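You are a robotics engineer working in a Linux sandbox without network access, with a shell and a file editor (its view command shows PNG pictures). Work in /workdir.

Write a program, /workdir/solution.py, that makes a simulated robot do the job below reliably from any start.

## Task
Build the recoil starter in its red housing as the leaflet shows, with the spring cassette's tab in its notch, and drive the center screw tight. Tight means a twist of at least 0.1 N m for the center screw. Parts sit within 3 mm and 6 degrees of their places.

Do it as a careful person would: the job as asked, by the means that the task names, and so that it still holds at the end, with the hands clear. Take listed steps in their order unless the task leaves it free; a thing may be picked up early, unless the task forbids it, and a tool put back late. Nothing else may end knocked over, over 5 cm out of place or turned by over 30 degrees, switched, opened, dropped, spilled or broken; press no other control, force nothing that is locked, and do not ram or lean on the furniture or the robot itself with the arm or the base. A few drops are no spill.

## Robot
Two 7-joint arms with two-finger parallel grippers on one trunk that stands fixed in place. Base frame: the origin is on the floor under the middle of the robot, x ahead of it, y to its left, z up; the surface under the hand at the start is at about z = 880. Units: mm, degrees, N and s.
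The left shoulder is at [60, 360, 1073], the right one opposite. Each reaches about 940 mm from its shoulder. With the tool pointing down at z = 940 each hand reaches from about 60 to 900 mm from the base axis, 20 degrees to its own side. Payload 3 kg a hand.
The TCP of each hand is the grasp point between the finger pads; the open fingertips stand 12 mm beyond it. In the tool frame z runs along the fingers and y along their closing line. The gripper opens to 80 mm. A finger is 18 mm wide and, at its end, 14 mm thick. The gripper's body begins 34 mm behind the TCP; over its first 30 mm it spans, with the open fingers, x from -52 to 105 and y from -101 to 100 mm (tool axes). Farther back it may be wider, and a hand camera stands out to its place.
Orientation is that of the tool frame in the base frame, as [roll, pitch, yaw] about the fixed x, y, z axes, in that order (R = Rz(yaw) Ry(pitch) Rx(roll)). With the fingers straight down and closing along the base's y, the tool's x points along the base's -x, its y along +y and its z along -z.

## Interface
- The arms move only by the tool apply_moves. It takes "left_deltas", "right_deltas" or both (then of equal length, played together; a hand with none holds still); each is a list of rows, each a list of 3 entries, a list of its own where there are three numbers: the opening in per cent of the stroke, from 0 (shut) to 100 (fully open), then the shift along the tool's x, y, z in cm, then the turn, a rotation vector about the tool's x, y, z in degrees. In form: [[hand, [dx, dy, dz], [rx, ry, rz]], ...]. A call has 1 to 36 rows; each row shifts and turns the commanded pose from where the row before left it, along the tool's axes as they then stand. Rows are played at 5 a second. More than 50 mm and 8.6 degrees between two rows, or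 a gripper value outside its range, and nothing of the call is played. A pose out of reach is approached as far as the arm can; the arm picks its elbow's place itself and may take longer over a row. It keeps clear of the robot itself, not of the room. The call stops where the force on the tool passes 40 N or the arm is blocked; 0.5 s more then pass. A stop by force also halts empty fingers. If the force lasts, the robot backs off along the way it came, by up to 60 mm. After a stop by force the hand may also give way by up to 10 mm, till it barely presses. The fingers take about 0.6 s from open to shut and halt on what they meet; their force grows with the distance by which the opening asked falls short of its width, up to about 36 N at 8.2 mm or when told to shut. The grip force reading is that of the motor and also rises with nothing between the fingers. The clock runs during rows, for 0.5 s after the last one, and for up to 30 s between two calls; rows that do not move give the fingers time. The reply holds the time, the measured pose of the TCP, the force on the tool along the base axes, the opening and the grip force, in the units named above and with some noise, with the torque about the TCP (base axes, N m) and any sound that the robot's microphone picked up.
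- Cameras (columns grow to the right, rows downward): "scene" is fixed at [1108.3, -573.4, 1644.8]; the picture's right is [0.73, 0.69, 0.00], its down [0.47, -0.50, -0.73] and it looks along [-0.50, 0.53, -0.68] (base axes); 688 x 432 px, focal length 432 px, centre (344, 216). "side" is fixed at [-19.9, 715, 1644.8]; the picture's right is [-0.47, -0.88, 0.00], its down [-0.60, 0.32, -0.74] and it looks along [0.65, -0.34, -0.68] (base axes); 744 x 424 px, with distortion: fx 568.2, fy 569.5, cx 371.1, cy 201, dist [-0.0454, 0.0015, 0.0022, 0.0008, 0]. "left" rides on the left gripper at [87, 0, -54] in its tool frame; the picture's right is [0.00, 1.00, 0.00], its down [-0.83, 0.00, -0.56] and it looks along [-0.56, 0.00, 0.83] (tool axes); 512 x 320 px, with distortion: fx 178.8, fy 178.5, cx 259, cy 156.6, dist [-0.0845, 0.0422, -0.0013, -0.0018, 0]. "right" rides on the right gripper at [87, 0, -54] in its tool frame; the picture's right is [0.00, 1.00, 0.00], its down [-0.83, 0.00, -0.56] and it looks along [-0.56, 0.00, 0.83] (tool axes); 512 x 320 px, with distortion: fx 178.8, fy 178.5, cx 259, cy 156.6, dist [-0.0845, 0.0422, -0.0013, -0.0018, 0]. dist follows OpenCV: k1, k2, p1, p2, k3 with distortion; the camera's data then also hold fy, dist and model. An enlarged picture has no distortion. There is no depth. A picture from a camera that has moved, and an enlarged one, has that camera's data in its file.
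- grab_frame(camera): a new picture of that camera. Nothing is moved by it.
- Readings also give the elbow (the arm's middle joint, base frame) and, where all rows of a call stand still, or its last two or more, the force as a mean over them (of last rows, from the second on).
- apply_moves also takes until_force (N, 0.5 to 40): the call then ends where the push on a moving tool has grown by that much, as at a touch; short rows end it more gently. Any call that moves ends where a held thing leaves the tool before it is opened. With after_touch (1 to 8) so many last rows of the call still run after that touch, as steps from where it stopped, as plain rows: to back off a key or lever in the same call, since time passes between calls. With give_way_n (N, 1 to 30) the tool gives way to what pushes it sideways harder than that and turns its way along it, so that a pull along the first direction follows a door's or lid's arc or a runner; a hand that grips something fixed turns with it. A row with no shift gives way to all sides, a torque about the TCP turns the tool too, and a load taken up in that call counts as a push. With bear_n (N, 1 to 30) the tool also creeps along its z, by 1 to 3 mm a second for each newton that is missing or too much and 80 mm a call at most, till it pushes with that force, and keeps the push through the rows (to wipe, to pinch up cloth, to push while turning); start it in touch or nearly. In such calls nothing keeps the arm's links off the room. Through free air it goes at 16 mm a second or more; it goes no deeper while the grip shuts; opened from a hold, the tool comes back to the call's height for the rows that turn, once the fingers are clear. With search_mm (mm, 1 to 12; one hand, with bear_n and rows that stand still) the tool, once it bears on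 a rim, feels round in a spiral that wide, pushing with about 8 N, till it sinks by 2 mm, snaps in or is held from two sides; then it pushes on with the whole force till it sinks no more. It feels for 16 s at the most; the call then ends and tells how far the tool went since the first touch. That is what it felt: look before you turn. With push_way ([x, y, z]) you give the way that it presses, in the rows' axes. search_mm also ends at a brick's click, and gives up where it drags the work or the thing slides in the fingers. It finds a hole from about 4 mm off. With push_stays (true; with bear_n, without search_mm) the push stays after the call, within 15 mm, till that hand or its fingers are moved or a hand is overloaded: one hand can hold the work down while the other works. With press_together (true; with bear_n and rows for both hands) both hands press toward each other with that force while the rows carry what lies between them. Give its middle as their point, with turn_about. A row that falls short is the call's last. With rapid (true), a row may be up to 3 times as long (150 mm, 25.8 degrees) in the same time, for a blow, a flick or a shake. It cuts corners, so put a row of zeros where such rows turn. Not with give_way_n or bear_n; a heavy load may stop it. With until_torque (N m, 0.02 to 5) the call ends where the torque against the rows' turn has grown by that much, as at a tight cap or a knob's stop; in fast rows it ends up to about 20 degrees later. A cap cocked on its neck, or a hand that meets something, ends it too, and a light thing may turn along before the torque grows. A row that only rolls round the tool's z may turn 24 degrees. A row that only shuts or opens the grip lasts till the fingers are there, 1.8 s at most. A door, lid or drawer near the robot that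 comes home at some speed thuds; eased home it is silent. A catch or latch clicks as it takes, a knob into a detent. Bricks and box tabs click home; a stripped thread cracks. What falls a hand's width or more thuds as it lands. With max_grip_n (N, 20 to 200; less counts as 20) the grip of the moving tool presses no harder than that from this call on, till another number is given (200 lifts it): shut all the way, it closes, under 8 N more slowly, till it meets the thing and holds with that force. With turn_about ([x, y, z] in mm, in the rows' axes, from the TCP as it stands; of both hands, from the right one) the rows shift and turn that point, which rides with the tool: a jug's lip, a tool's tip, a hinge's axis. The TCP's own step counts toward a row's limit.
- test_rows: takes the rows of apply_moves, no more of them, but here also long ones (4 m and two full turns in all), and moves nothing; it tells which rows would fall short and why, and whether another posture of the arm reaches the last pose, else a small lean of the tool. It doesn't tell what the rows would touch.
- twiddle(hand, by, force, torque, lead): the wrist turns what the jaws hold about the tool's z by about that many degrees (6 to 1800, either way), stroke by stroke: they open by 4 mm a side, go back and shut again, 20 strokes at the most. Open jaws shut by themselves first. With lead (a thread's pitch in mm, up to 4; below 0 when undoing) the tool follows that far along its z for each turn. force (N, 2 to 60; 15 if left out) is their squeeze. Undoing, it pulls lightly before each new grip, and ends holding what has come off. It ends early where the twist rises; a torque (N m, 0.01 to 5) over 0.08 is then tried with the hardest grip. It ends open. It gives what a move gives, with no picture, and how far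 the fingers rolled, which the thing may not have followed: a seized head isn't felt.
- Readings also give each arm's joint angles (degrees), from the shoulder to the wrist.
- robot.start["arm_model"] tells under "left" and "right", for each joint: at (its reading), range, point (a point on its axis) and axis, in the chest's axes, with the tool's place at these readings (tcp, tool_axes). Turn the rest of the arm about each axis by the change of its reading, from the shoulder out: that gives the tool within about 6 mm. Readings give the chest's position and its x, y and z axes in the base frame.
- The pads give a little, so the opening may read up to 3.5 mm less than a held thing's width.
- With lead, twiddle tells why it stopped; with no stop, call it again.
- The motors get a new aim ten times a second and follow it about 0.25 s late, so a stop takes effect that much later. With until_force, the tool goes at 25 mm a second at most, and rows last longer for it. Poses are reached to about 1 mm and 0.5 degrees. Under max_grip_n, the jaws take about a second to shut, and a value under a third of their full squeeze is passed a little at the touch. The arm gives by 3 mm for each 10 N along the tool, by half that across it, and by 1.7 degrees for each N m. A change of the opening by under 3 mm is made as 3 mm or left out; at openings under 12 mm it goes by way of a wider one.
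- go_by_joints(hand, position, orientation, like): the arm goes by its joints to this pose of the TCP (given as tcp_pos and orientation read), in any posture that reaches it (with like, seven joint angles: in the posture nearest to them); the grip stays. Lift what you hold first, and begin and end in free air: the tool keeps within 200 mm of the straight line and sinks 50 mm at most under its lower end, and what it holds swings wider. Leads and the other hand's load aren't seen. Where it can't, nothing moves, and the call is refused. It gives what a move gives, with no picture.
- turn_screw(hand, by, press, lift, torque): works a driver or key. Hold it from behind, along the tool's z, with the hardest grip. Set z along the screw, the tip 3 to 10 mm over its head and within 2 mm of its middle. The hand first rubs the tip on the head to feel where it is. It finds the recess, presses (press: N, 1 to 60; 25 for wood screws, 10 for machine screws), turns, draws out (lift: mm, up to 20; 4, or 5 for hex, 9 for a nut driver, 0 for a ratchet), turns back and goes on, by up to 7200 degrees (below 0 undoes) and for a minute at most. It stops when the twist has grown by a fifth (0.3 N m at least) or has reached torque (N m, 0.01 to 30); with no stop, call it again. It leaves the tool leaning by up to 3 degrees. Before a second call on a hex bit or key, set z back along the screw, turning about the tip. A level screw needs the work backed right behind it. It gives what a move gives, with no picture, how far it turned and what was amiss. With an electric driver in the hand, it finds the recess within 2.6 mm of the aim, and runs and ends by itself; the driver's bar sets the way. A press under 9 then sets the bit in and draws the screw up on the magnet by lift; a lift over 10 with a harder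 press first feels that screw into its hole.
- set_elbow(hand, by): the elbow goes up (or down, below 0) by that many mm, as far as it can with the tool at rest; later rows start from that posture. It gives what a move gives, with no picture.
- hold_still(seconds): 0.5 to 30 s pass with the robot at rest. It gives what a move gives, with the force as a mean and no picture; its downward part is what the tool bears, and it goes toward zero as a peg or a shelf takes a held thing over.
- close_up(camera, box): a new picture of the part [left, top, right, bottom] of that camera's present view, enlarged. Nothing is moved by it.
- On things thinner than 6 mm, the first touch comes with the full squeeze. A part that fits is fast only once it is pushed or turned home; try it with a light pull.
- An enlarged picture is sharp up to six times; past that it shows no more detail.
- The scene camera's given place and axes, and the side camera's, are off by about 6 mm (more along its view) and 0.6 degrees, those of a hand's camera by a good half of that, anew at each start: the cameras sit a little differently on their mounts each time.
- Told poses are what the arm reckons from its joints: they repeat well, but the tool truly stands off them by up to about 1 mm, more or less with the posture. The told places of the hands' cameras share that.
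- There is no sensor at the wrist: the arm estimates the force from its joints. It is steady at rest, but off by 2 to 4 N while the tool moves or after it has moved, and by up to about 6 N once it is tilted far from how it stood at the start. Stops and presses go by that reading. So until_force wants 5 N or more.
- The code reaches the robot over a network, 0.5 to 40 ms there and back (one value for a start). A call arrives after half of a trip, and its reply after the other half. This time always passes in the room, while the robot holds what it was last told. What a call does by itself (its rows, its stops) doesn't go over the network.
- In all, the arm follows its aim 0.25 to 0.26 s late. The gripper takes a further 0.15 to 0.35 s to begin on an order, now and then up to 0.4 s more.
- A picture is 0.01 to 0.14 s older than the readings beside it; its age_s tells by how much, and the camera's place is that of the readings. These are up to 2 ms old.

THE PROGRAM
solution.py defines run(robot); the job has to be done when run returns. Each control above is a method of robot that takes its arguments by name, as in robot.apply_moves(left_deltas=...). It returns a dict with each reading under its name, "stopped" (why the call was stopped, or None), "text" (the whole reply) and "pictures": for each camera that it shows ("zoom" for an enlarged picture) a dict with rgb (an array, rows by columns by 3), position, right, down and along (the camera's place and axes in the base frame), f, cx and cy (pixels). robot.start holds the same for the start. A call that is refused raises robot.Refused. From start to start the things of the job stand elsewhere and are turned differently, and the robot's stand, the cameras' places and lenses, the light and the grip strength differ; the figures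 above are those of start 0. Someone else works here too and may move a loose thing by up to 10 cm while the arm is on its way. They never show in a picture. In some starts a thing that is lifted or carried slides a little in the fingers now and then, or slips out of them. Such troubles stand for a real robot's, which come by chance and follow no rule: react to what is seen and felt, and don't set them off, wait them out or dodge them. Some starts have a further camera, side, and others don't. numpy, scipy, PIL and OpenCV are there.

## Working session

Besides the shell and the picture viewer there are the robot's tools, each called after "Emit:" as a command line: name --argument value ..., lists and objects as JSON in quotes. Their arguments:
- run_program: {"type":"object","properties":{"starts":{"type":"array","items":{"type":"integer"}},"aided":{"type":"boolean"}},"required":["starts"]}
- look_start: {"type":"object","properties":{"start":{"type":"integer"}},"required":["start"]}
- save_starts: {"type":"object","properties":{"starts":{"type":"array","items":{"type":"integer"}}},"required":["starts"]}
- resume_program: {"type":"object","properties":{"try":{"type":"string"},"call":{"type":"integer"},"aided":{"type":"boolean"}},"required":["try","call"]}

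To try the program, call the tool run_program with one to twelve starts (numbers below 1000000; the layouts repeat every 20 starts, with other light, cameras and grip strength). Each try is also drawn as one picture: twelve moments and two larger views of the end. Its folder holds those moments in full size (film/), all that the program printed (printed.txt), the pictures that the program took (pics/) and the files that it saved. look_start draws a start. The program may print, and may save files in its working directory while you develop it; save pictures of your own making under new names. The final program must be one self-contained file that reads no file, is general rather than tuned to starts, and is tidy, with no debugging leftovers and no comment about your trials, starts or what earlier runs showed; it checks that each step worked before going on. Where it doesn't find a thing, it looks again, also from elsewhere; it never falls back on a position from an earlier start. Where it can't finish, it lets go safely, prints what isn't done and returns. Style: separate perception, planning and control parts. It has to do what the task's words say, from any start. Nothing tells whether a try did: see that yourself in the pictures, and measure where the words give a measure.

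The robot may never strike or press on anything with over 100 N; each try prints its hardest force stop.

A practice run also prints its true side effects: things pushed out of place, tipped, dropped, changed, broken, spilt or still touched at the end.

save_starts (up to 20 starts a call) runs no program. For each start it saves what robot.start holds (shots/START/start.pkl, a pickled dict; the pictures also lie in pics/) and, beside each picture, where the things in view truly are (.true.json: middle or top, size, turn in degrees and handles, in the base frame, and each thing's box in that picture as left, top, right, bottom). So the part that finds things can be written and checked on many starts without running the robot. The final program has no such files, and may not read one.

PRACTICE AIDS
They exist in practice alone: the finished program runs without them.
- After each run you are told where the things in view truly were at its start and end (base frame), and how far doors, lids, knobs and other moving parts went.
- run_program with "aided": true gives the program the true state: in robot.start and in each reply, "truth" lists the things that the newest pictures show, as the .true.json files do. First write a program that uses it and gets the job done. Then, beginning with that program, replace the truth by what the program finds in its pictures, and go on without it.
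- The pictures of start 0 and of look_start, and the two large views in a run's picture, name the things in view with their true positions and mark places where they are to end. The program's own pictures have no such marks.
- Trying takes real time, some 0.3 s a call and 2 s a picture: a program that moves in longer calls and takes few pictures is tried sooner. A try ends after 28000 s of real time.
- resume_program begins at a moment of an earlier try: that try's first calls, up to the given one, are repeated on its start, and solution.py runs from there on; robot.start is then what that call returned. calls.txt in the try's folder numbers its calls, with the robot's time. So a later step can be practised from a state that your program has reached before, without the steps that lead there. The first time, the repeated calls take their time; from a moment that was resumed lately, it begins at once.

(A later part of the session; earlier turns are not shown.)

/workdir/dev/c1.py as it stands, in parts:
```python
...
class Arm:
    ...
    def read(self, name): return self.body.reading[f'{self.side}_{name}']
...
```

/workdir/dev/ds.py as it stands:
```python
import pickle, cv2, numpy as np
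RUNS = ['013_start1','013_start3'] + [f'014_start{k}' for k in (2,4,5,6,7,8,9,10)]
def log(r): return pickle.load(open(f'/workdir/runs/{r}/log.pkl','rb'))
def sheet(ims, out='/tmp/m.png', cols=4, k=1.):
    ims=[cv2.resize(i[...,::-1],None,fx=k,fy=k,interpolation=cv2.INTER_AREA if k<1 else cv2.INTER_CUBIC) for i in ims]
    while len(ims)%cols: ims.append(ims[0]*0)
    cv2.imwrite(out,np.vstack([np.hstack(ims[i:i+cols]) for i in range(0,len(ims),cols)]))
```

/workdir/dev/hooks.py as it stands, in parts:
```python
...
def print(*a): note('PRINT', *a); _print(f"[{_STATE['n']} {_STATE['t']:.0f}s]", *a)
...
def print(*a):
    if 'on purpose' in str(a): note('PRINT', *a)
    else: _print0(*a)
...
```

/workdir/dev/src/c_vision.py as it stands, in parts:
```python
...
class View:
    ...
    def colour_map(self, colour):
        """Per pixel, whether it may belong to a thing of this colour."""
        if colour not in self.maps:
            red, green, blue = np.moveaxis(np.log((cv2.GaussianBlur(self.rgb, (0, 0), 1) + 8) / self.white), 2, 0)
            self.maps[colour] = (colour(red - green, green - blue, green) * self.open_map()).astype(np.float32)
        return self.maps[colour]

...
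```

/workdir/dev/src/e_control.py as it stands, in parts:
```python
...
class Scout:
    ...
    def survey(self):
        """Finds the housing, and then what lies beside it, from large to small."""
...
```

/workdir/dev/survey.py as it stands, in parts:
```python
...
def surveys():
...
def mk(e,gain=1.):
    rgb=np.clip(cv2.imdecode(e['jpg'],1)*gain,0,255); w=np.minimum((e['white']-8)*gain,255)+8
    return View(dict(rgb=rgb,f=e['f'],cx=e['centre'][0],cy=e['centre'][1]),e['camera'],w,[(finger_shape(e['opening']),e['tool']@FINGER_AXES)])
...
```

```bash
cd /workdir; sed -n 1,330p dev/src/e_control.py
```

```text
# ---------------------------------------------------------------------------
# Control: the arms, and the steps of the job
# ---------------------------------------------------------------------------

ATTEMPTS = 10
LIKELY = 0.3     # a wide view's likeness that is worth a closer look
CERTAIN = 0.5    # the support at which a fitted pose is believed
DISTINCT = 0.66  # the support that no look-alike reaches; a small part, which has many, needs it
FAINT = 0.35     # below this support, a thing is not where it was expected
ASIDES = (-55, 55)
OUT_OF_REACH = 'out of reach'
PECKS = np.vstack([np.zeros(3), 0.7 * heading(np.array([0, 120, 240])), 1.3 * heading(np.array([60, 180, 300]))])


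class Setback(Exception):
    """Something went wrong that another attempt may mend."""


class Unfinished(Exception):
    """The job cannot go on."""


class Body:
    """The robot, with the newest of each of its readings."""

    def __init__(self, robot):
        self.robot, self.readings = robot, dict(robot.start)

    def call(self, control, **arguments):
        try:
            reply = getattr(self.robot, control)(**arguments)
        except self.robot.Refused as refusal:
            raise Setback(f'{control} was refused: {refusal}') from refusal
        self.readings.update(reply)
        return reply


@dataclass
class Hold:
    """What a hand holds: its pose in the tool frame, the opening on it, and where it came from."""
    item: Item
    frame: np.ndarray
    opening: float
    source: np.ndarray


class Arm:
    """One arm with its gripper and its camera."""

    def __init__(self, body, side):
        self.body, self.side = body, side
        self.lens = body.robot.start['pictures'][side]
        self.told_mount = inverse(self.pose) @ camera_pose(self.lens)
        self.mount, self.white = self.told_mount, None
        self.aim, self.gap, self.hold = self.pose, self.opening, None

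    def reading(self, name):
        return self.body.readings[f'{self.side}_{name}']

    @property
    def pose(self):
        turn = Rotation.from_euler('xyz', self.reading('orientation'), degrees=True)
        return pose(self.reading('tcp_pos'), turn.as_rotvec(degrees=True))

    @property
    def opening(self):
        return self.reading('opening')

    def row(self, shift=(0, 0, 0), turn=(0, 0, 0)):
        return [float(min(100, 100 * self.gap / FULL_OPENING)), [float(v) / 10 for v in shift], [float(v) for v in turn]]

    def play(self, rows, end=None, **options):
        """Plays rows that lead to this end and tells why they stopped, if they did; a lost load is a setback."""
        reply = self.body.call('apply_moves', **{f'{self.side}_deltas': rows}, **options)
        end = self.aim if end is None else end
        short, off = OUT_OF_REACH in reply['text'], max(difference(end, self.pose)) > 4
        stopped = reply['stopped'] or (OUT_OF_REACH if short and off else None)
        self.aim = self.pose if stopped or short or off or 'bear_n' in options else end
        if self.hold and (self.opening < self.hold.opening - 4 or 'left the tool' in (stopped or '')):
            item, self.hold = self.hold.item, None
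            item.pose = None
            item.whereabouts = origin(self.pose)
            raise Setback(f'the {item.part.name} slipped out of the fingers')
        return stopped

    def move(self, *tools, step=40.0, swing=8.0, **options):
        """Goes through these tool poses in straight lines; the step and the swing are per row."""
        while tools:
            tools = [tool for leg in zip((self.aim, *tools), tools) for tool in between(*leg, step, swing)]
            chunk, tools = tools[:36], tools[36:]
            changes = [inverse(start) @ end for start, end in zip((self.aim, *chunk), chunk)]
            stopped = self.play([self.row(origin(change), turn_of(change)) for change in changes], chunk[-1], **options)
            if stopped:
                return stopped
        return None

    def shift(self, offset, **options):
        return self.move(shifted(self.aim, offset), **options)

    def rise(self, height):
        """Goes straight up by this much, however hard the tool was pushed down before."""
        tool = shifted(self.pose, height * UP)
        for _ in range(3):
            if origin(self.pose)[2] < origin(tool)[2] - 4:
                self.move(tool, step=2)

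    def settle(self, tool, point=FINGERTIP * UP):
        """Goes to a pose and works off the error at one point of the tool.

        Each correction comes with a small rise, which frees the joints' friction.
        """
        if self.move(tool, step=5, until_force=15):
            self.shift(5 * UP)
            raise Setback(f'the {self.side} hand met something')
        for _ in range(5):
            miss, turn = point_in(tool, point) - point_in(self.pose, point), turn_of(tool @ inverse(self.pose))
            if length(miss[:2]) < 0.25 and abs(miss[2]) < 0.6 and length(turn) < 0.6:
                break
            better = shifted(turned(self.aim, 0.7 * turn * (length(turn) > 0.3), point_in(self.aim, point)), 0.7 * miss)
            self.move(shifted(better, 3 * UP), better)
        if difference(self.pose, tool)[0] > 3:
            raise Setback(f'the {self.side} hand did not get to its place')
        self.aim = tool

    def grip(self, gap):
        """Opens or shuts the fingers and waits till they stand still."""
        self.gap = gap
        for _ in range(4):
            before = self.opening
            self.play([self.row()] * 3)
            if abs(self.opening - before) < 0.3 or abs(self.opening - gap) < 1:
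                break

    def pause(self):
        """Stands still for a moment, and so notices a lost load."""
        self.play([self.row()])

    def release(self, gap):
        self.hold = None
        self.grip(gap)

    def twiddle(self, turns, lead):
        """Turns what stands between the fingers; tells whether it became too hard."""
        reply = self.body.call('twiddle', hand=self.side, by=float(360 * turns), lead=lead, force=15)
        self.aim, self.gap = self.pose, self.opening
        return 'too hard' in reply['text']

    @property
    def torque(self):
        """The twist on the hand about the vertical."""
        return self.reading('moment')[2]

    def picture(self, point, radius):
        """An enlarged picture of what is round a point."""
        local = point_in(inverse(self.pose @ self.mount), point)
        flat = np.clip(local[:2] / max(local[2], 20), -1.3, 1.3)
        k1, k2 = self.lens.get('dist', (0, 0))[:2]
        centre = [self.lens['cx'], self.lens['cy']] + self.lens['f'] * flat * (1 + k1 * flat @ flat + k2 * (flat @ flat) ** 2)
        size = np.array(self.lens['rgb'].shape[1::-1])
        half = size / 2 * np.clip(2 * radius * self.lens['f'] * np.hypot(1, flat[1]) / max(local[2], 20) / size[1], 1 / 6, 1)
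        centre = np.clip(centre, half, size - half)
        box = [int(round(value)) for value in (*(centre - half), *(centre + half))]
        return self.body.call('close_up', camera=self.side, box=box)['pictures']['zoom']

    @property
    def fingers(self):
        """The fingers, as things that block a view."""
        return [(finger_shape(self.opening), self.pose @ FINGER_AXES)]

    def view(self, point, radius):
        picture = self.picture(point, radius)
        return View(picture, camera_pose(picture) @ inverse(self.told_mount) @ self.mount, self.white, self.fingers)

    def calibrate(self):
        """Learns from the fingers how the camera sits; tells whether they showed well."""
        pictures, openings = [], []
        for gap, sides in ((76, (-44, 44)), (18, (0,))):
            self.grip(gap)
            pictures += [self.picture(point_in(self.pose, (0, side, 2)), 16.5) for side in sides]
            openings += [self.opening] * len(sides)
        self.mount, self.white, support = calibrate(pictures, openings, self.told_mount)
        self.gap = FULL_OPENING
        return support > CERTAIN


class Crew:
    """Both arms, on routes over the kit and out of each other's way."""

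    def __init__(self, robot):
        self.body, self.bench = Body(robot), Bench()
        self.planner = Planner(robot.start, self.bench)
        self.arms = {side: Arm(self.body, side) for side in self.planner.reach}

    def reach(self, arm):
        return self.planner.reach[arm.side]

    def other(self, arm):
        return next(other for other in self.arms.values() if other is not arm)

    def nearer(self, point):
        return self.arms[self.planner.nearer_arm(point)]

    def cross(self, arm, tool):
        """Rises, crosses over to a tool pose and sinks to it; tells why it stopped, if it did."""
        load = placed(arm.hold.frame, arm.hold.item.part.shape.hull) if arm.hold else np.zeros((0, 3))
        route = self.reach(arm).route(arm.aim, tool, self.bench.top + 10, load)
        pace = {'step': 25, 'swing': 5} if arm.hold else {}
        for leg, options in ((route[:1], {'step': 15}), (route[1:-1], pace), (route[-1:], {'step': 10})):
            stopped = sum(difference(arm.aim, leg[-1])) > 1.5 and arm.move(*leg, **options)
            if stopped:
                return stopped
        return None

    def travel(self, arm, tool, alone=True):
        """Goes to a tool pose; where the arm falls short, it draws in and goes on from there."""
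        if alone:
            self.park(self.other(arm))
        for _ in range(3):
            stopped = self.cross(arm, tool)
            if stopped != OUT_OF_REACH:
                break
            arm.move(self.reach(arm).within(shifted(arm.aim, 10 * UP), 30), step=10)
        if stopped:
            arm.shift(30 * UP, step=5)
            raise Setback(f'the {arm.side} hand was stopped on its way')

    def park(self, arm):
        place = self.planner.parking(arm.side)
        if difference(arm.aim, place)[0] > 30:
            self.travel(arm, place, alone=False)


class Scout:
    """Moves the cameras about, and keeps the bench's poses up to date."""

    def __init__(self, crew):
        self.crew, self.bench, self.planner = crew, crew.bench, crew.planner

    def calibrate(self):
        for arm in self.crew.arms.values():
            for yaw, lean in ((0, -30), (40, -10), (-40, -10)):
                self.crew.travel(arm, pointing_down(origin(self.planner.parking(arm.side)), yaw, lean), alone=False)
                if arm.calibrate():
                    break

    def views(self, arm, point, radii, height=CLEAR_HEIGHT + FINGERTIP, asides=ASIDES):
        """Views of a point, of each radius, from each side."""
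        views = []
        for aside in np.subtract(asides, self.planner.beyond(point, SIDE_ROOM - np.ptp(asides) / 2)):
            self.crew.travel(arm, self.crew.reach(arm).viewpoint(point, self.bench.level + height, aside))
            views += [arm.view(point, radius) for radius in radii]
        return views

    def overview(self, spot):
        return self.views(self.crew.nearer(spot), spot, [130], LOOKOUT_HEIGHT, [0])[0]

    def examine(self, item, frame):
        """Has a close look at what seems to be the item in this pose."""
        part, middle = item.part, point_in(frame, item.part.shape.middle)
        views = self.views(self.crew.nearer(middle), middle, [min(part.shape.radius + 15, 115)])
        found = identify(part, views, frame, self.bench.besides(item), self.bench.ground)
        if part is HOUSING:
            found.pose = oriented_housing(views, found.pose)
        return found

    def pick_out(self, item, views):
        """Examines what looks most like the item in these wide views; returns the best fit."""
        bench, best = self.bench, Fit(None, 0.0)
        guesses = [pair for view in views for pair in guess(item.part, view, bench.table, bench.besides(item), bench.ground)
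                   if pair[1] > LIKELY and self.planner.in_reach(origin(pair[0]))]
        for frame, _ in sorted(guesses, key=lambda pair: -pair[1])[:6]:
            best = max(best, self.examine(item, frame))
            if best.support > DISTINCT:
                break
        return best

    def search(self, item, spots):
        """Looks over these spots until the item is found; the longer that takes, the less likeness will do."""
        item.pose, best = None, Fit(None, 0.0)
        for count, spot in enumerate(spots):
            best = max(best, self.pick_out(item, [self.overview(spot)]))
            if best.support > max(DISTINCT - 0.025 * count, CERTAIN):
                item.pose = best.pose
                return
        raise Unfinished(f'the {item.part.name} is nowhere to be seen')

    def locate(self, item):
        """Finds the item where it was last seen, or else round about."""
        if item.pose is not None:
            item.whereabouts = item.middle
            found = self.examine(item, item.pose)
            if found.support > (DISTINCT if item.part.small else CERTAIN):
                item.pose = found.pose
                return
        self.search(item, self.planner.lookouts(origin(self.bench.housing.pose) if item.whereabouts is None else item.whereabouts))

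    def survey(self):
        """Finds the housing, and then what lies beside it, from large to small."""
        picture = self.crew.body.robot.start['pictures']['scene']
        hints = guess(HOUSING, View(picture, camera_pose(picture), np.full(3, 200)), TABLE_HEIGHT, [], [])
        spots = [origin(frame) for frame, _ in hints if self.planner.in_reach(origin(frame))]
        self.search(self.bench.housing, spots[:2] + self.planner.lookouts(self.planner.straight_ahead))
        views = [self.overview(origin(self.bench.housing.pose) + side * 200 * Y) for side in (1, -1)]
        for item in sorted(self.bench.items[1:], key=lambda item: -item.part.shape.radius):
            found = self.pick_out(item, views)
            item.pose = found.pose if found.support > (DISTINCT if item.part.small else CERTAIN) else None
        self.bench.share_out_pawls()

    def refit_base(self, item, views, frame):
        """Measures what the item sits on or is to sit on, with the item in this pose."""
        base, others = item.base, [*self.bench.besides(item.base, item), (item.part.shape, frame)]
        found = track(base.part.shape, views, levelled(base.pose), others, (1.5, 1.5, 0.3, 1.5 * bool(base.part.period)))
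        if found.support > FAINT:
            self.bench.update_assembly(base, found.pose)

    def inspect(self, item):
        """Measures an item that was put on its seat, and what it sits on; tells whether it showed there."""
        part, housing, views = item.part, self.bench.housing, []
        for aside in ASIDES:
            pair = self.views(self.crew.nearer(item.middle), item.middle, (part.shape.radius + 10, 88), asides=[aside])
            align(pair, HOUSING.shape, housing.pose, self.bench.besides(housing))
            views += pair
        if item.base is not housing:
            self.refit_base(item, views, item.pose)
        others = self.bench.besides(item)
        found = track(part.at_rest(item.pose), views, item.pose, others, (1.5, 2, 2, 3 * bool(part.period)))
        found = respun(part, views, found, others)
        item.pose = found.pose
```

```bash
cd /workdir; sed -n 331,640p dev/src/e_control.py
```

```text
        return found.support > CERTAIN

    def measure_held(self, arm, views, slack):
        item = arm.hold.item
        found = track(item.part.shape, views, arm.pose @ arm.hold.frame, self.bench.besides(item), slack)
        if found.support > FAINT:
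            arm.hold.frame = inverse(arm.pose) @ found.pose

    def measure_fit(self, arm):
        """With an item held over its seat, measures both."""
        item = arm.hold.item
        frame = arm.pose @ arm.hold.frame
        views = [arm.view(origin(frame), max(item.part.shape.radius + 8, 22)),
                 arm.view(item.base.middle * [1, 1, 0] + origin(item.goal(frame)) * UP, min(item.base.part.shape.radius + 5, 85))]
        self.measure_held(arm, views, (1.2, 1, 2, 2 * (item.part.period > 0)))
        self.refit_base(item, views, arm.pose @ arm.hold.frame)

    def measure_bit(self, arm):
        """With the other hand's camera, measures the held driver's tip against the screw's head."""
        helper, plate, screw = self.crew.other(arm), self.bench.plate, self.bench.screw
        frame, views = arm.pose @ arm.hold.frame, []
        for tool in self.planner.side_views(helper.side, screw.middle):
            self.crew.travel(helper, tool, alone=False)
            views.append(helper.view(origin(frame) + 8 * UP, 38))
            align(views[-1:], PLATE.shape, plate.pose, [(SCREW.standing, screw.pose)])
            align(views[-1:], SCREW.standing, screw.pose, [], 0.3)
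        bit = track(DRIVER.shape, views, frame, [], (4, 2, 1.5, 0))
        if bit.support < FAINT:
            raise Setback('the bit does not show over the screw')
        pads = point_in(frame, DRIVING_JAW.point)
        frame = turned(frame, swing(origin(frame) - pads, origin(bit.pose) - pads), pads)
        arm.hold.frame = inverse(arm.pose) @ moved_to(frame, origin(bit.pose))


class Builder:
    """The steps of the job."""

    def __init__(self, robot):
        self.crew = Crew(robot)
        self.bench, self.planner, self.scout = self.crew.bench, self.crew.planner, Scout(self.crew)

    def steps(self):
        """What is to be done, in order: its name and the method that does it."""
        return [('find the kit', self.find_kit),
                *((f'fit the {item.part.name}', partial(self.fit, item)) for item in self.bench.steps),
                ('run the screw in', self.run_in),
                ('drive the screw tight', self.tighten),
                ('put the screwdriver back', self.put_driver_back)]

    def persist(self, step):
        for _ in range(ATTEMPTS):
            try:
                return step()
            except Setback as setback:
                print(f'Trying again: {setback}.')
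                self.let_go()
        raise Unfinished('too many attempts went wrong')

    def let_go(self):
        """Puts back whatever a hand still holds or, failing that, lays it down where the hand is."""
        for arm in self.crew.arms.values():
            with suppress(Setback):
                if arm.hold:
                    self.set_down(arm, arm.hold.source)
            with suppress(Setback):
                if arm.hold:
                    arm.shift((self.bench.table - lowest(arm.hold.item.part.shape, arm.pose @ arm.hold.frame)) * UP,
                              step=3, until_force=6)
                    self.release(arm)

    def withdraw(self):
        self.let_go()
        for arm in self.crew.arms.values():
            with suppress(Setback):
                self.crew.park(arm)

    def find_kit(self):
        self.scout.calibrate()
        self.scout.survey()

    def close_on(self, arm, item, frame, plan, away, others):
        """From a short way off: a last look at the item, then the fingers go round it and shut.

        Returns the item's pose as seen.
        """
        part = item.part
        views = [arm.view(point_in(frame, part.shape.middle), min(part.shape.radius + 10, 100))]
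        seen = track(part.at_rest(frame), views, frame, others, (1.2, 0.7, 0.5, 2 * (part.period > 0)))
        if seen.support < FAINT or difference(seen.pose, frame)[0] > 4:
            raise Setback(f'the {part.name} is no longer where it was')
        tool = seen.pose @ plan.grasp
        item.refused.append(tool)
        arm.settle(shifted(tool, 14 * away))
        stopped = arm.move(tool, step=2, until_force=8)
        if not stopped or difference(arm.pose, tool)[0] < 3:
            if stopped:
                arm.shift(away)
            arm.grip(0)
            if -plan.shrink < arm.opening - plan.width < 2:
                item.refused.clear()
                return seen.pose
            arm.grip(plan.width + SPARE)
        arm.shift(15 * away, step=4)
        raise Setback(f'the fingers did not get a hold on the {part.name}')

    def take(self, item, plan):
        """Picks the item up as planned; returns the arm."""
        arm = self.crew.arms[plan.side]
        arm.gap, away = plan.width + SPARE, way_out(item.pose @ plan.grasp)
        self.crew.travel(arm, shifted(item.pose @ plan.grasp, APPROACH * away))
        frame = self.close_on(arm, item, item.pose, plan, away, self.bench.besides(item))
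        arm.hold = Hold(item, inverse(arm.pose) @ frame, arm.opening, frame)
        item.pose, item.seated, item.home = None, False, frame if item.home is None else item.home
        arm.shift(16 * UP, step=4)
        return arm

    def pass_on(self, giver, plan):
        """Holds the item out for the other hand, which takes it over; returns that arm."""
        hold, taker, onward = giver.hold, self.crew.other(giver), plan.onward
        shape = hold.item.part.shape
        self.crew.travel(giver, plan.goal @ inverse(hold.frame))
        self.scout.measure_held(giver, [giver.view(point_in(plan.goal, shape.middle), shape.radius + 10)], (1.2, 1.2, 3, 3))
        frame = giver.pose @ hold.frame
        tool, taker.gap = frame @ onward.grasp, onward.width + SPARE
        self.crew.travel(taker, tool @ pose(-STAND_OFF * UP), alone=False)
        try:
            taker.move(tool @ pose(-APPROACH * UP), step=12)
            giver.pause()
            frame = self.close_on(taker, hold.item, frame, onward, -axis(tool), giver.fingers)
        except Setback:
            taker.move(tool @ pose(-STAND_OFF * UP), step=12)
            raise
        upright = moved_to(onward.goal, origin(hold.source))
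        upright = shifted(upright, (lowest(shape, hold.source) - lowest(shape, upright)) * UP)
        taker.hold = Hold(hold.item, inverse(taker.pose) @ frame, taker.opening, upright)
        giver.release(plan.width + SPARE)
        giver.move(giver.aim @ pose(-20 * UP), step=4)
        giver.move(giver.aim @ pose(-STAND_OFF * UP), step=15)
        return taker

    def release(self, arm):
        """Opens a little and rises off the item."""
        item = arm.hold.item
        item.pose, item.refused = arm.pose @ arm.hold.frame, []
        arm.release(arm.hold.opening + 7)
        arm.shift(15 * UP, step=4)

    def set_down(self, arm, frame):
        tool = frame @ inverse(arm.hold.frame)
        self.crew.travel(arm, shifted(tool, 18 * UP))
        arm.settle(shifted(tool, 14 * UP))
        arm.move(shifted(tool, -4 * UP), step=2, until_force=6)
        self.release(arm)

    def lay_out(self, item):
        """Lays the item out in the open; tells whether there was a way to."""
        plan = self.planner.removal(item)
        if plan:
            self.set_down(self.take(item, plan), plan.goal)
        return plan is not None

    def push_clear(self, item):
        """Pushes the item toward the open with shut fingers; tells whether there was a way to."""
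        plan = self.planner.nudge(item)
        if plan is None:
            return False
        arm, start = self.crew.arms[plan.side], item.pose @ plan.grasp
        arm.gap = plan.width
        self.crew.travel(arm, shifted(start, APPROACH * UP))
        arm.settle(shifted(start, 14 * UP))
        if arm.move(start, step=2, until_force=8):
            arm.shift(UP)
        arm.move(plan.goal @ plan.grasp, step=3, until_force=10)
        arm.shift(15 * UP, step=4)
        item.pose, item.whereabouts, item.refused = None, origin(plan.goal), []
        return True

    def fetch(self, item, planning):
        """Finds the item and picks it up, after moving it if it lies badly; returns the arm and the plan."""
        for _ in range(4):
            self.scout.locate(item)
            if len(item.refused) > 2 and self.push_clear(item):
                continue
            plan = planning(item)
            if plan:
                return self.take(item, plan), plan
            if not (self.lay_out(item) or self.push_clear(item)):
                raise Unfinished(f'the {item.part.name} cannot be taken as it lies')
        raise Setback(f'the {item.part.name} still lies badly')

    def insert(self, arm, goal):
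        """Lines the held item up over its seat and pushes it home."""
        item = arm.hold.item
        self.crew.travel(arm, shifted(goal @ inverse(arm.hold.frame), (item.part.entry + 7) * UP))
        for peck in PECKS:
            self.scout.measure_fit(arm)
            goal = item.goal(arm.pose @ arm.hold.frame)
            tool = shifted(goal @ inverse(arm.hold.frame), peck)
            arm.settle(shifted(tool, (item.part.entry + 3) * UP), origin(arm.hold.frame))
            arm.move(shifted(tool, -3.5 * UP), step=1.5, until_force=8)
            proud = origin(arm.pose @ arm.hold.frame)[2] - origin(goal)[2]
            if proud < min(0.55 * item.part.entry, 4.5):
                arm.move(shifted(item.goal(goal, exact=True) @ inverse(arm.hold.frame), max(proud, 0) * UP), step=1)
                return
            arm.move(shifted(tool, (item.part.entry + 7) * UP), step=4)
        raise Setback(f'the {item.part.name} does not go in')

    def fit(self, item):
        """Brings one part to its seat and checks that it sits there."""
        arm, plan = self.fetch(item, self.planner.delivery)
        if plan.onward:
            arm, plan = self.pass_on(arm, plan), plan.onward
        self.insert(arm, plan.goal)
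        self.release(arm)
        item.seated = True
        item.seated = self.scout.inspect(item) and item.sits()
        if not item.seated:
            raise Setback(f'the {item.part.name} does not sit in its place')

    def run_in(self):
        """Turns the screw down with the fingers."""
        arm = self.crew.nearer(self.bench.screw.middle)
        for _ in range(8):
            arm.gap = SCREW.jaws[0].width + SPARE
            self.crew.travel(arm, shifted(self.planner.over_screw(arm.side), 14 * UP))
            self.scout.refit_base(self.bench.screw, [arm.view(self.bench.plate.middle, 32)], self.bench.screw.pose)
            left, tool = self.bench.thread_left, self.planner.over_screw(arm.side)
            arm.settle(shifted(tool, 7 * UP))
            arm.move(tool, step=2, until_force=8)
            hard = arm.twiddle(min(left / PITCH + 0.7, 2.7), PITCH)
            arm.shift(12 * UP, step=4)
            self.bench.screw.pose = shifted(self.bench.screw.pose, -min(left, 2.7 * PITCH) * UP)
            if not self.scout.inspect(self.bench.screw):
                raise Setback('the screw does not show in its hole')
            if self.bench.thread_left < (1.0 if hard else 0.3):
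                return
        raise Unfinished('the screw does not run in')

    def tighten(self):
        arm, plan = self.fetch(self.bench.driver, lambda driver: self.planner.driving(driver.pose))
        for _ in range(8):
            self.stand_on_screw(arm, plan.goal)
            if self.stroke(arm):
                self.crew.park(self.crew.other(arm))
                return
        raise Setback('the screw does not get tight')

    def stand_on_screw(self, arm, goal):
        """Sets the held driver upright, with its tip on the middle of the screw's head."""
        self.crew.travel(arm, shifted(goal @ inverse(arm.hold.frame), 14 * UP), alone=False)
        for _ in range(4):
            self.scout.measure_bit(arm)
            miss = origin(goal) - origin(arm.pose @ arm.hold.frame)
            arm.settle(shifted(goal @ inverse(arm.hold.frame), 5 * UP), origin(arm.hold.frame))
            if length(miss[:2]) < 1.2:
                break
        arm.shift(-12 * UP, step=1, until_force=6)

    def stroke(self, arm):
        """Turns the driver on under a light push and lifts it off; tells whether the screw was tight."""
        tip, down = origin(arm.hold.frame).tolist(), (-UP @ arm.pose[:3, :3]).tolist()

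        def turn(angle):
            rows = [arm.row(turn=np.multiply(down, angle / 4))] * 4 + [arm.row()] * 2
            arm.play(rows, turn_about=tip, bear_n=10, push_way=down)
            return arm.torque

        idle = loaded = turn(0)
        for _ in range(round(STROKE / 6)):
            loaded = turn(6)
            if loaded > idle + 2.2 * TIGHT:
                break
        turn(-6)
        arm.rise(15)
        return loaded - arm.torque > TIGHT

    def put_driver_back(self):
        driver = self.bench.driver
        self.let_go()
        for _ in range(3):
            self.scout.locate(driver)
            if driver.at_home():
                return
            arm, plan = self.fetch(driver, self.planner.homing)
            self.set_down(arm, plan.goal)
        raise Unfinished('the screwdriver does not stay in its place')


def run(robot):
    builder = Builder(robot)
    steps = builder.steps()
    try:
        while steps:
            builder.persist(steps[0][1])
            del steps[0]
        print('The starter is built and its screw is tight.')
    except Unfinished as reason:
        print(f'Stopped: {reason}. Not done: {", ".join(name for name, _ in steps)}.')
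    finally:
        builder.withdraw()
```

```bash
cd /workdir; cat dev/survey.py; cat dev/lib.py; cat dev/hooks.py; cat dev/dropset.py; cat dev/edit.py; ls runs
```

```text
exec(open('/workdir/dev/dropset.py').read())
HOME={'housing':[pose((768,-20,889))],'screwdriver':[pose((693,-348,896),(-67.3,-67,-71))],'rope reel':[pose((768,162,889),20*UP)],'spring cassette':[pose((788,271,889),54*UP)],
 'friction plate':[pose((840,-300,889))],'pawl':[pose((761.5,-172,902)),pose((761.5,-220,902))],'friction collar':[pose((838,-210,889))],'center screw':[pose((768,-270,893))]}
def surveys():
    if os.path.exists('/tmp/surveys.pkl'): return pickle.load(open('/tmp/surveys.pkl','rb'))
    out={}
    for d in sorted(glob.glob('runs/0*_start*')):
        try: r=Run(d[5:]); r.views[5]['tags']
        except Exception: continue
        W=[e for e in r.views if e['tags'][:2]==['overview','survey'] or e['tags'][0]=='survey']
        if len(W)<2: continue
        near={}
        for f in r.fits:
            if f['kind']=='identify' and f['name'] in HOME:
                for j,T in enumerate(HOME[f['name']]):
                    if difference(T,f['pose'])[0]<4: near.setdefault((f['name'],j),([r.views[i] for i in f['views']],f['frame']))
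        out[int(d.split('start')[1])]=dict(name=r.name,wide=W[:2],near=near)
    pickle.dump(out,open('/tmp/surveys.pkl','wb')); return out
def mk(e,gain=1.):
    rgb=np.clip(cv2.imdecode(e['jpg'],1)*gain,0,255); w=np.minimum((e['white']-8)*gain,255)+8
    return View(dict(rgb=rgb,f=e['f'],cx=e['centre'][0],cy=e['centre'][1]),e['camera'],w,[(finger_shape(e['opening']),e['tool']@FINGER_AXES)])
def known(part):
    O=[]
    for n,L in HOME.items():
        if n==part.name: break
        O+=[(PARTS[n].shape,T) for T in L]
    return O
import sys, os, pickle, glob
os.chdir('/workdir'); sys.path.insert(0,'/workdir/dev')
for _f in sorted(glob.glob('dev/src/[a-z]_*.py')): exec(compile(open(_f).read(),_f,'exec'))
from ds import RUNS, log, sheet
np.set_printoptions(suppress=True, linewidth=190, precision=2)
_a=np.degrees(np.arcsin(.5628)); _r=np.radians(_a)
MOUNT=np.eye(4); MOUNT[:3,3]=[86.6,0,-53.6]; MOUNT[:3,:3]=np.array([[0,1,0],[-np.cos(_r),0,-np.sin(_r)],[-np.sin(_r),0,np.cos(_r)]]).T
def draw(view, items, others=(), k=1., gain=1.):
    im=cv2.resize(np.clip(view.rgb*gain,0,255).astype(np.uint8),None,fx=k,fy=k,interpolation=cv2.INTER_CUBIC)
    for shape,frame in items:
        p,_=visible_contours(shape,frame,view,others)
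        for u in view.pixels(placed(frame,p)): cv2.circle(im,tuple(int(a) for a in np.clip((u*k-.5)*16,-1e5,1e5)),14,(0,255,0),-1,cv2.LINE_AA,4)
    return im
def vec(T): return np.r_[origin(T),turn_of(T)]
def calib(L,h):
    E=[e for e in L if e['tag']=='finger' and e['hand']==h]
    S=[(finger_shape(e['last'][h+'_opening']),View(e['pic'],MOUNT)) for e in E]
    g=np.arange(-10,10.1,1); F=pose(np.array(list(itertools.product(g,g,g))))@FINGER_AXES
    sc=sum(likeness(s,F,v,1,None,2) for s,v in S)/3; T=F[sc.argmax()]
    f=fit(S,T,[5,5,5,.35,.35,.35],pivot=point_in(inverse(T),origin(MOUNT)),reaches=(1,.6,.4,.3,.3))
    mount=FINGER_AXES@inverse(f.pose)@MOUNT
    s,v=S[2]; p=np.array([[sg*(9+11.8),z,8.74] for sg in(-1,1) for z in range(-3,8)])
    white=np.median(v.lookup(cv2.GaussianBlur(v.rgb,(0,0),2),v.pixels(placed(f.pose,p))),0)+8
    return mount,white
def tool_of(e): return camera_pose(e['pic'])@inverse(MOUNT)
def mkview(e,cal):
    h=e['hand']; T=tool_of(e); v=View(e['pic'],T@cal[h][0],cal[h][1],[(finger_shape(e['last'][h+'_opening']),T@FINGER_AXES)]); v.tool=T; v.e=e; return v
def rect(v,c,z,half,n=600,gain=1):
    g=np.linspace(-half,half,n); Yy,Xx=np.meshgrid(g,g)
    uv=v.pixels(np.stack([c[0]-Xx,c[1]-Yy,0*Xx+z],-1)).astype(np.float32)-.5
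    return np.clip(cv2.remap(v.rgb,uv,None,cv2.INTER_CUBIC)*gain,0,255).astype(np.uint8)
SHAPES={p.name+k:s for p in (HOUSING,CASSETTE,REEL,COLLAR,PAWL,PLATE,SCREW,DRIVER) for s,k in ((p.shape,''),(p.standing,'*')) if s}
PARTS={p.name:p for p in (HOUSING,CASSETTE,REEL,COLLAR,PAWL,PLATE,SCREW,DRIVER)}
class Run:
    def __init__(s,name):
        s.name=name; d=pickle.load(open(f'runs/{name}/log.pkl','rb')); s.views,s.fits=d['views'],d['fits']
    def view(s,i):
        e=s.views[i]; v=View(dict(rgb=cv2.imdecode(e['jpg'],1),f=e['f'],cx=e['centre'][0],cy=e['centre'][1]),e['camera'],e['white'],[(finger_shape(e['opening']),e['tool']@FINGER_AXES)]); v.e=e; v.index=i; return v
    def args(s,k):
        f=s.fits[k]; return (PARTS if f['kind']=='identify' else SHAPES)[f['name']],[s.view(i) for i in f['views']],f['frame'],[(SHAPES[n],T) for n,T in f['others'] if n]
    def show(s,k,T=None,gain=1.3):
        f=s.fits[k]; what,V,_,O=s.args(k); T=f['pose'] if T is None else T
        return [draw(v,[(what.at_rest(T) if isinstance(what,Part) else what,T)],O,gain=gain) for v in V]
def truth(e,name): return [(t['centre'],t['yaw'],t['tilt']) for t in e['truth'] or [] if name in t['name']]


# ---- dev hooks ----
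import pickle, time, traceback
np.set_printoptions(suppress=True, linewidth=190, precision=1)
LOG = []; EVENTS = []; _STATE = {'t': 0, 'n': 0}
def _v(T): return None if T is None else np.r_[origin(T), turn_of(T)].round(1).tolist()
def note(*a):
    line = f"[{_STATE['n']} {_STATE['t']:.0f}s] " + ' '.join(str(x) for x in a); EVENTS.append(line)
def _wrap(owner, name, after):
    old = getattr(owner, name) if isinstance(owner, type) else owner[name]
    def new(*a, **k):
        t0 = time.process_time()
        r = old(*a, **k); after(r, time.process_time() - t0, *a, **k); return r
    if isinstance(owner, type): setattr(owner, name, new)
    else: owner[name] = new
def _call(r, dt, body, control, **k):
    _STATE['t'] = r.get('time_s', _STATE['t']); _STATE['n'] += 1
    extra = [l[:130] for l in r['text'].split('\n') if not l.startswith(('left_', 'right_', 'chest', 'time_s', 'left joints', 'right joints'))]
    if extra and control != 'close_up': note('   !', control, extra)
    if control == 'close_up': _STATE['truth'] = [t for t in r.get('truth', []) if 'size' in t]
_wrap(Body, 'call', _call)
def _view(v, dt, arm, point, radius):
    import sys
    f = sys._getframe(2); tags = []
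    while f and len(tags) < 8:
        if f.f_code.co_name not in ('new', '<listcomp>', 'views'): tags.append(f.f_code.co_name)
        f = f.f_back
    v.index = len(LOG)
    LOG.append(dict(jpg=cv2.imencode('.png', v.rgb.astype(np.uint8))[1], f=v.focal, centre=v.centre, camera=v.camera, white=v.white, tool=v.blinds[0][1] @ inverse(FINGER_AXES), opening=arm.opening,
                    side=arm.side, tags=tags, truth=_STATE.get('truth'), n=_STATE['n'], point=point, held=arm.hold and (arm.hold.item.part.name, arm.hold.frame)))
_wrap(Arm, 'view', _view)
_NAMES = {id(s): p.name + k for p in (HOUSING, CASSETTE, REEL, COLLAR, PAWL, PLATE, SCREW, DRIVER) for s, k in ((p.shape, ''), (p.standing, '*')) if s}
FITS = []
def _fitnote(kind):
    def after(r, dt, what, views, frame, others, *a, **k):
        import sys
        if kind == 'refine' and sys._getframe(2).f_code.co_name in ('track', 'identify', 'respun'): return
        name = what.name if isinstance(what, Part) else _NAMES[id(what)]
        FITS.append(dict(kind=kind, name=name, views=[v.index for v in views], frame=frame, others=[(_NAMES.get(id(s)), f) for s, f in others], args=() if kind == 'identify' else a, pose=r.pose, support=r.support, caller=sys._getframe(2).f_code.co_name))
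        note(f'  #{len(FITS) - 1}', kind, name, sys._getframe(2).f_code.co_name, f'sup {r.support:.2f}', _v(r.pose), 'd', np.r_[origin(r.pose) - origin(frame), turn_of(r.pose @ inverse(frame))], f'{dt:.1f}s')
    return after
for _k in ('identify', 'track', 'refine'): _wrap(globals(), _k, _fitnote(_k))
_wrap(globals(), 'guess', lambda r, dt, part, view, *a: note('  guess', part.name, getattr(view, 'index', 'scene'), [(origin(f).round().tolist(), round(float(tilt_of(f))), round(float(s), 2)) for f, s in r[:3]], f'{dt:.1f}s'))
_wrap(globals(), 'calibrate', lambda r, dt, *a: note('calibrate', f'sup {r[2]:.2f}', r[1], _v(inverse(a[2]) @ r[0]), f'{dt:.1f}s'))
_wrap(Arm, 'settle', lambda r, dt, arm, tool, point=FINGERTIP * UP: note('    settled', point_in(arm.pose, point) - point_in(tool, point), turn_of(arm.pose @ inverse(tool))))
_wrap(Arm, 'grip', lambda r, dt, arm, gap: gap == 0 and note('    grip', arm.opening))
_wrap(Arm, 'play', lambda r, dt, arm, rows, *a, **k: 'bear_n' in k and note('    torque', arm.torque, 'yaw', azimuth(axis(arm.pose)).round(), 'tip', origin(arm.pose @ arm.hold.frame)))
_wrap(Builder, 'stroke', lambda r, dt, b, arm: note('STROKE', r, arm.torque, origin(arm.pose @ arm.hold.frame)))
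_wrap(Builder, 'insert', lambda r, dt, b, arm, goal: note('INSERTED', arm.hold.item.part.name, origin(arm.pose @ arm.hold.frame) - origin(arm.hold.item.goal(arm.pose @ arm.hold.frame)), arm.reading('force')))
_wrap(Item, 'sits', lambda r, dt, item: item.base and note('SITS', item.part.name, r, _v(inverse(item.goal(item.pose)) @ item.pose)))
_print = print
def print(*a): note('PRINT', *a); _print(f"[{_STATE['n']} {_STATE['t']:.0f}s]", *a)
_run = run
def run(robot):
    try: _run(robot)
    except Exception: note(traceback.format_exc()); _print(traceback.format_exc()[-900:])
    finally:
        pickle.dump(dict(views=LOG, fits=FITS), open('log.pkl', 'wb')); open('events.txt', 'w').write('\n'.join(EVENTS) + '\n')
def _tr(pl, item, r):
    if r is None: return None
    s = (r.side, r.width, _v(r.grasp), 'cost', round(float(r.cost), 1), 'goal', _v(r.goal), 'twist', pl.reach[r.side].twist(r.goal @ r.grasp).round())
    return s + (('ONWARD', _tr(pl, item, r.onward)) if r.onward else ())
for _k in ('delivery', 'homing', 'nudge', 'removal'): _wrap(Planner, _k, lambda r, dt, pl, item, *a, _k=_k: note(_k.upper(), item.part.name, _tr(pl, item, r), f'{dt:.1f}s'))
_wrap(Builder, 'pass_on', lambda r, dt, *a: note('PASSED', r.side, r.opening))
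_wrap(Builder, 'take', lambda r, dt, b, item, plan: note('TAKEN', item.part.name, r.side, np.round(r.reading('joint angles')), 'tilt', tilt_of(r.hold.source).round()))
_print0 = print
def print(*a):
    if 'on purpose' in str(a): note('PRINT', *a)
    else: _print0(*a)
_wrap(Builder, 'fetch', lambda r, dt, b, item, planning: item.part is DRIVER and note('FETCHED', _tr(b.planner, item, r[1])))
exec(open('/workdir/dev/lib.py').read())
import re, ast, time
def cases(pattern='runs/0[12][0-9]_start*'):
    for d in sorted(glob.glob(pattern)):
        try: L=open(d+'/events.txt').read().split('\n')
        except Exception: continue
        if not any('DROPPED' in l for l in L): continue
        r=Run(d[5:])
        for i,l in enumerate(L):
            m=re.search(r'DROPPED ([a-z ]*?) (?:\[[^(]*\] )?(\[\(.*\])$',l)
            if not m: continue
            truth=[t[-3:] for t in ast.literal_eval(m[2])]
            if not truth: continue
            rest=[]
            for l2 in L[i+2:]:
                if 'PRINT' in l2 or 'TAKEN' in l2 or 'DELIVERY' in l2: break
                rest.append(l2)
            G=[int(x) for l2 in rest for x in re.findall(r'guess '+m[1]+r' (\d+)',l2)]
            F=[int(x) for l2 in rest for x in re.findall(r'#(\d+) identify',l2)]
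            if not G or not F: continue
            yield r,PARTS[m[1]],truth,G,F
def miss(part,T,truth): 
    return min(((length(point_in(T,part.shape.middle)-np.array(c)),t) for c,_,t in truth))
def ground(O):
    H=[f for s,f in O if s is HOUSING.shape]
    return [(s,levelled(H[0])) for s in (JOB_BOARD,TABLE)] if H else []
import glob
def sub(letter, old, new, count=1):
    p=glob.glob(f'/workdir/dev/src/{letter}_*.py')[0]; s=open(p).read()
    assert s.count(old)>=1, ('missing', old[:70])
    assert count==0 or s.count(old)==count, ('ambiguous', s.count(old), old[:70])
    open(p,'w').write(s.replace(old,new))
def between(letter, start, end, new):
    p=glob.glob(f'/workdir/dev/src/{letter}_*.py')[0]; s=open(p).read()
    assert s.count(start)==1, ('start', s.count(start), start)
    i=s.index(start); j=s.index(end,i+len(start)) if end else len(s)
    open(p,'w').write(s[:i]+new+s[j:])
002_start2
003_start0
004_start0
005_start0
006_start0
007_start0
008_start0
009_start0
010_start0
011_start0
012_start0
013_start1
013_start3
014_start10
014_start2
014_start4
014_start5
014_start6
014_start7
014_start8
014_start9
015_start0
015_start2
016_start0
017_start11
017_start12
018_start13
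018_start14
018_start15
018_start16
018_start17
018_start18
019_start20
019_start21
020_start22
020_start23
021_start22
021_start23
021_start24
021_start25
022_start23
022_start25
022_start26
022_start27
023_start26
024_start26
025_start26
026_start100
026_start101
026_start102
026_start103
027_start100
027_start102
027_start103
027_start104
028_start100
029_start105
029_start106
029_start107
030_start105
031_start106
031_start107
```

```bash
cd /workdir; cat > /tmp/a.py <<'E'
exec(open('/workdir/dev/survey.py').read())
S=surveys(); print({k:(v['name'],[e['white'].round() for e in v['wide']]) for k,v in S.items()})
ims=[]
for n in (107,102,13):
    v=mk(S[n]['wide'][1]); print(v.rgb.shape,v.focal); ims.append(cv2.resize(v.rgb.astype(np.uint8),None,fx=1.5,fy=1.5))
    ims.append(cv2.resize(np.dstack([v.colour_map(c)*255 for c in (yellow,ivory,silver)]).astype(np.uint8),None,fx=1.5,fy=1.5))
sheet(ims,cols=2)
E
OMP_NUM_THREADS=1 python3 /tmp/a.py
```

```text
{0: ('015_start0', [array([212., 206., 194.], dtype=float32), array([163., 162., 160.], dtype=float32)]), 2: ('015_start2', [array([146., 154., 163.], dtype=float32), array([176., 187., 190.], dtype=float32)]), 11: ('017_start11', [array([209., 198., 182.], dtype=float32), array([183., 174., 164.], dtype=float32)]), 12: ('017_start12', [array([178., 188., 189.], dtype=float32), array([178., 183., 182.], dtype=float32)]), 13: ('018_start13', [array([230., 228., 211.], dtype=float32), array([208., 225., 223.], dtype=float32)]), 14: ('018_start14', [array([186., 197., 200.], dtype=float32), array([235., 236., 236.], dtype=float32)]), 15: ('018_start15', [array([172., 179., 185.], dtype=float32), array([181., 181., 183.], dtype=float32)]), 16: ('018_start16', [array([242., 255., 258.], dtype=float32), array([204., 208., 205.],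 dtype=float32)]), 17: ('018_start17', [array([168., 173., 171.], dtype=float32), array([164., 186., 202.], dtype=float32)]), 18: ('018_start18', [array([207., 204., 198.], dtype=float32), array([190., 198., 198.], dtype=float32)]), 20: ('019_start20', [array([160., 160., 151.], dtype=float32), array([161., 164., 158.], dtype=float32)]), 21: ('019_start21', [array([210., 209., 195.], dtype=float32), array([176., 174., 168.], dtype=float32)]), 22: ('021_start22', [array([200., 205., 206.], dtype=float32), array([219., 218., 216.], dtype=float32)]), 23: ('022_start23', [array([181., 184., 184.], dtype=float32), array([178., 185., 188.], dtype=float32)]), 24: ('021_start24', [array([173., 198., 214.], dtype=float32), array([162., 173., 181.], dtype=float32)]), 25: ('022_start25', [array([207., 216., 227.], dtype=float32), array([188., 198., 205.], dtype=float32)]), 26: ('022_start26', [array([156., 161., 155.], dtype=float32), array([186., 190., 185.], dtype=float32)]), 27: ('022_start27', [array([157., 162., 163.], dtype=float32), array([164., 161., 159.], dtype=float32)]), 100: ('027_start100', [array([239., 241., 232.], dtype=float32), array([193., 192., 183.], dtype=float32)]), 101: ('026_start101', [array([242., 246., 237.], dtype=float32), array([213., 212., 198.], dtype=float32)]), 102: ('027_start102', [array([172., 185., 188.], dtype=float32), array([200., 220., 234.], dtype=float32)]), 103: ('027_start103', [array([150., 147., 143.], dtype=float32), array([157., 164., 177.], dtype=float32)]), 104: ('027_start104', [array([138., 148., 154.], dtype=float32), array([174., 188., 195.], dtype=float32)]), 106: ('031_start106', [array([173., 180., 182.], dtype=float32), array([159., 168., 172.], dtype=float32)]), 107: ('031_start107', [array([187., 196., 204.], dtype=float32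), array([200., 207., 216.], dtype=float32)])}
(320, 512, 3) 268.6
(320, 512, 3) 267.5
(320, 512, 3) 264.6
```

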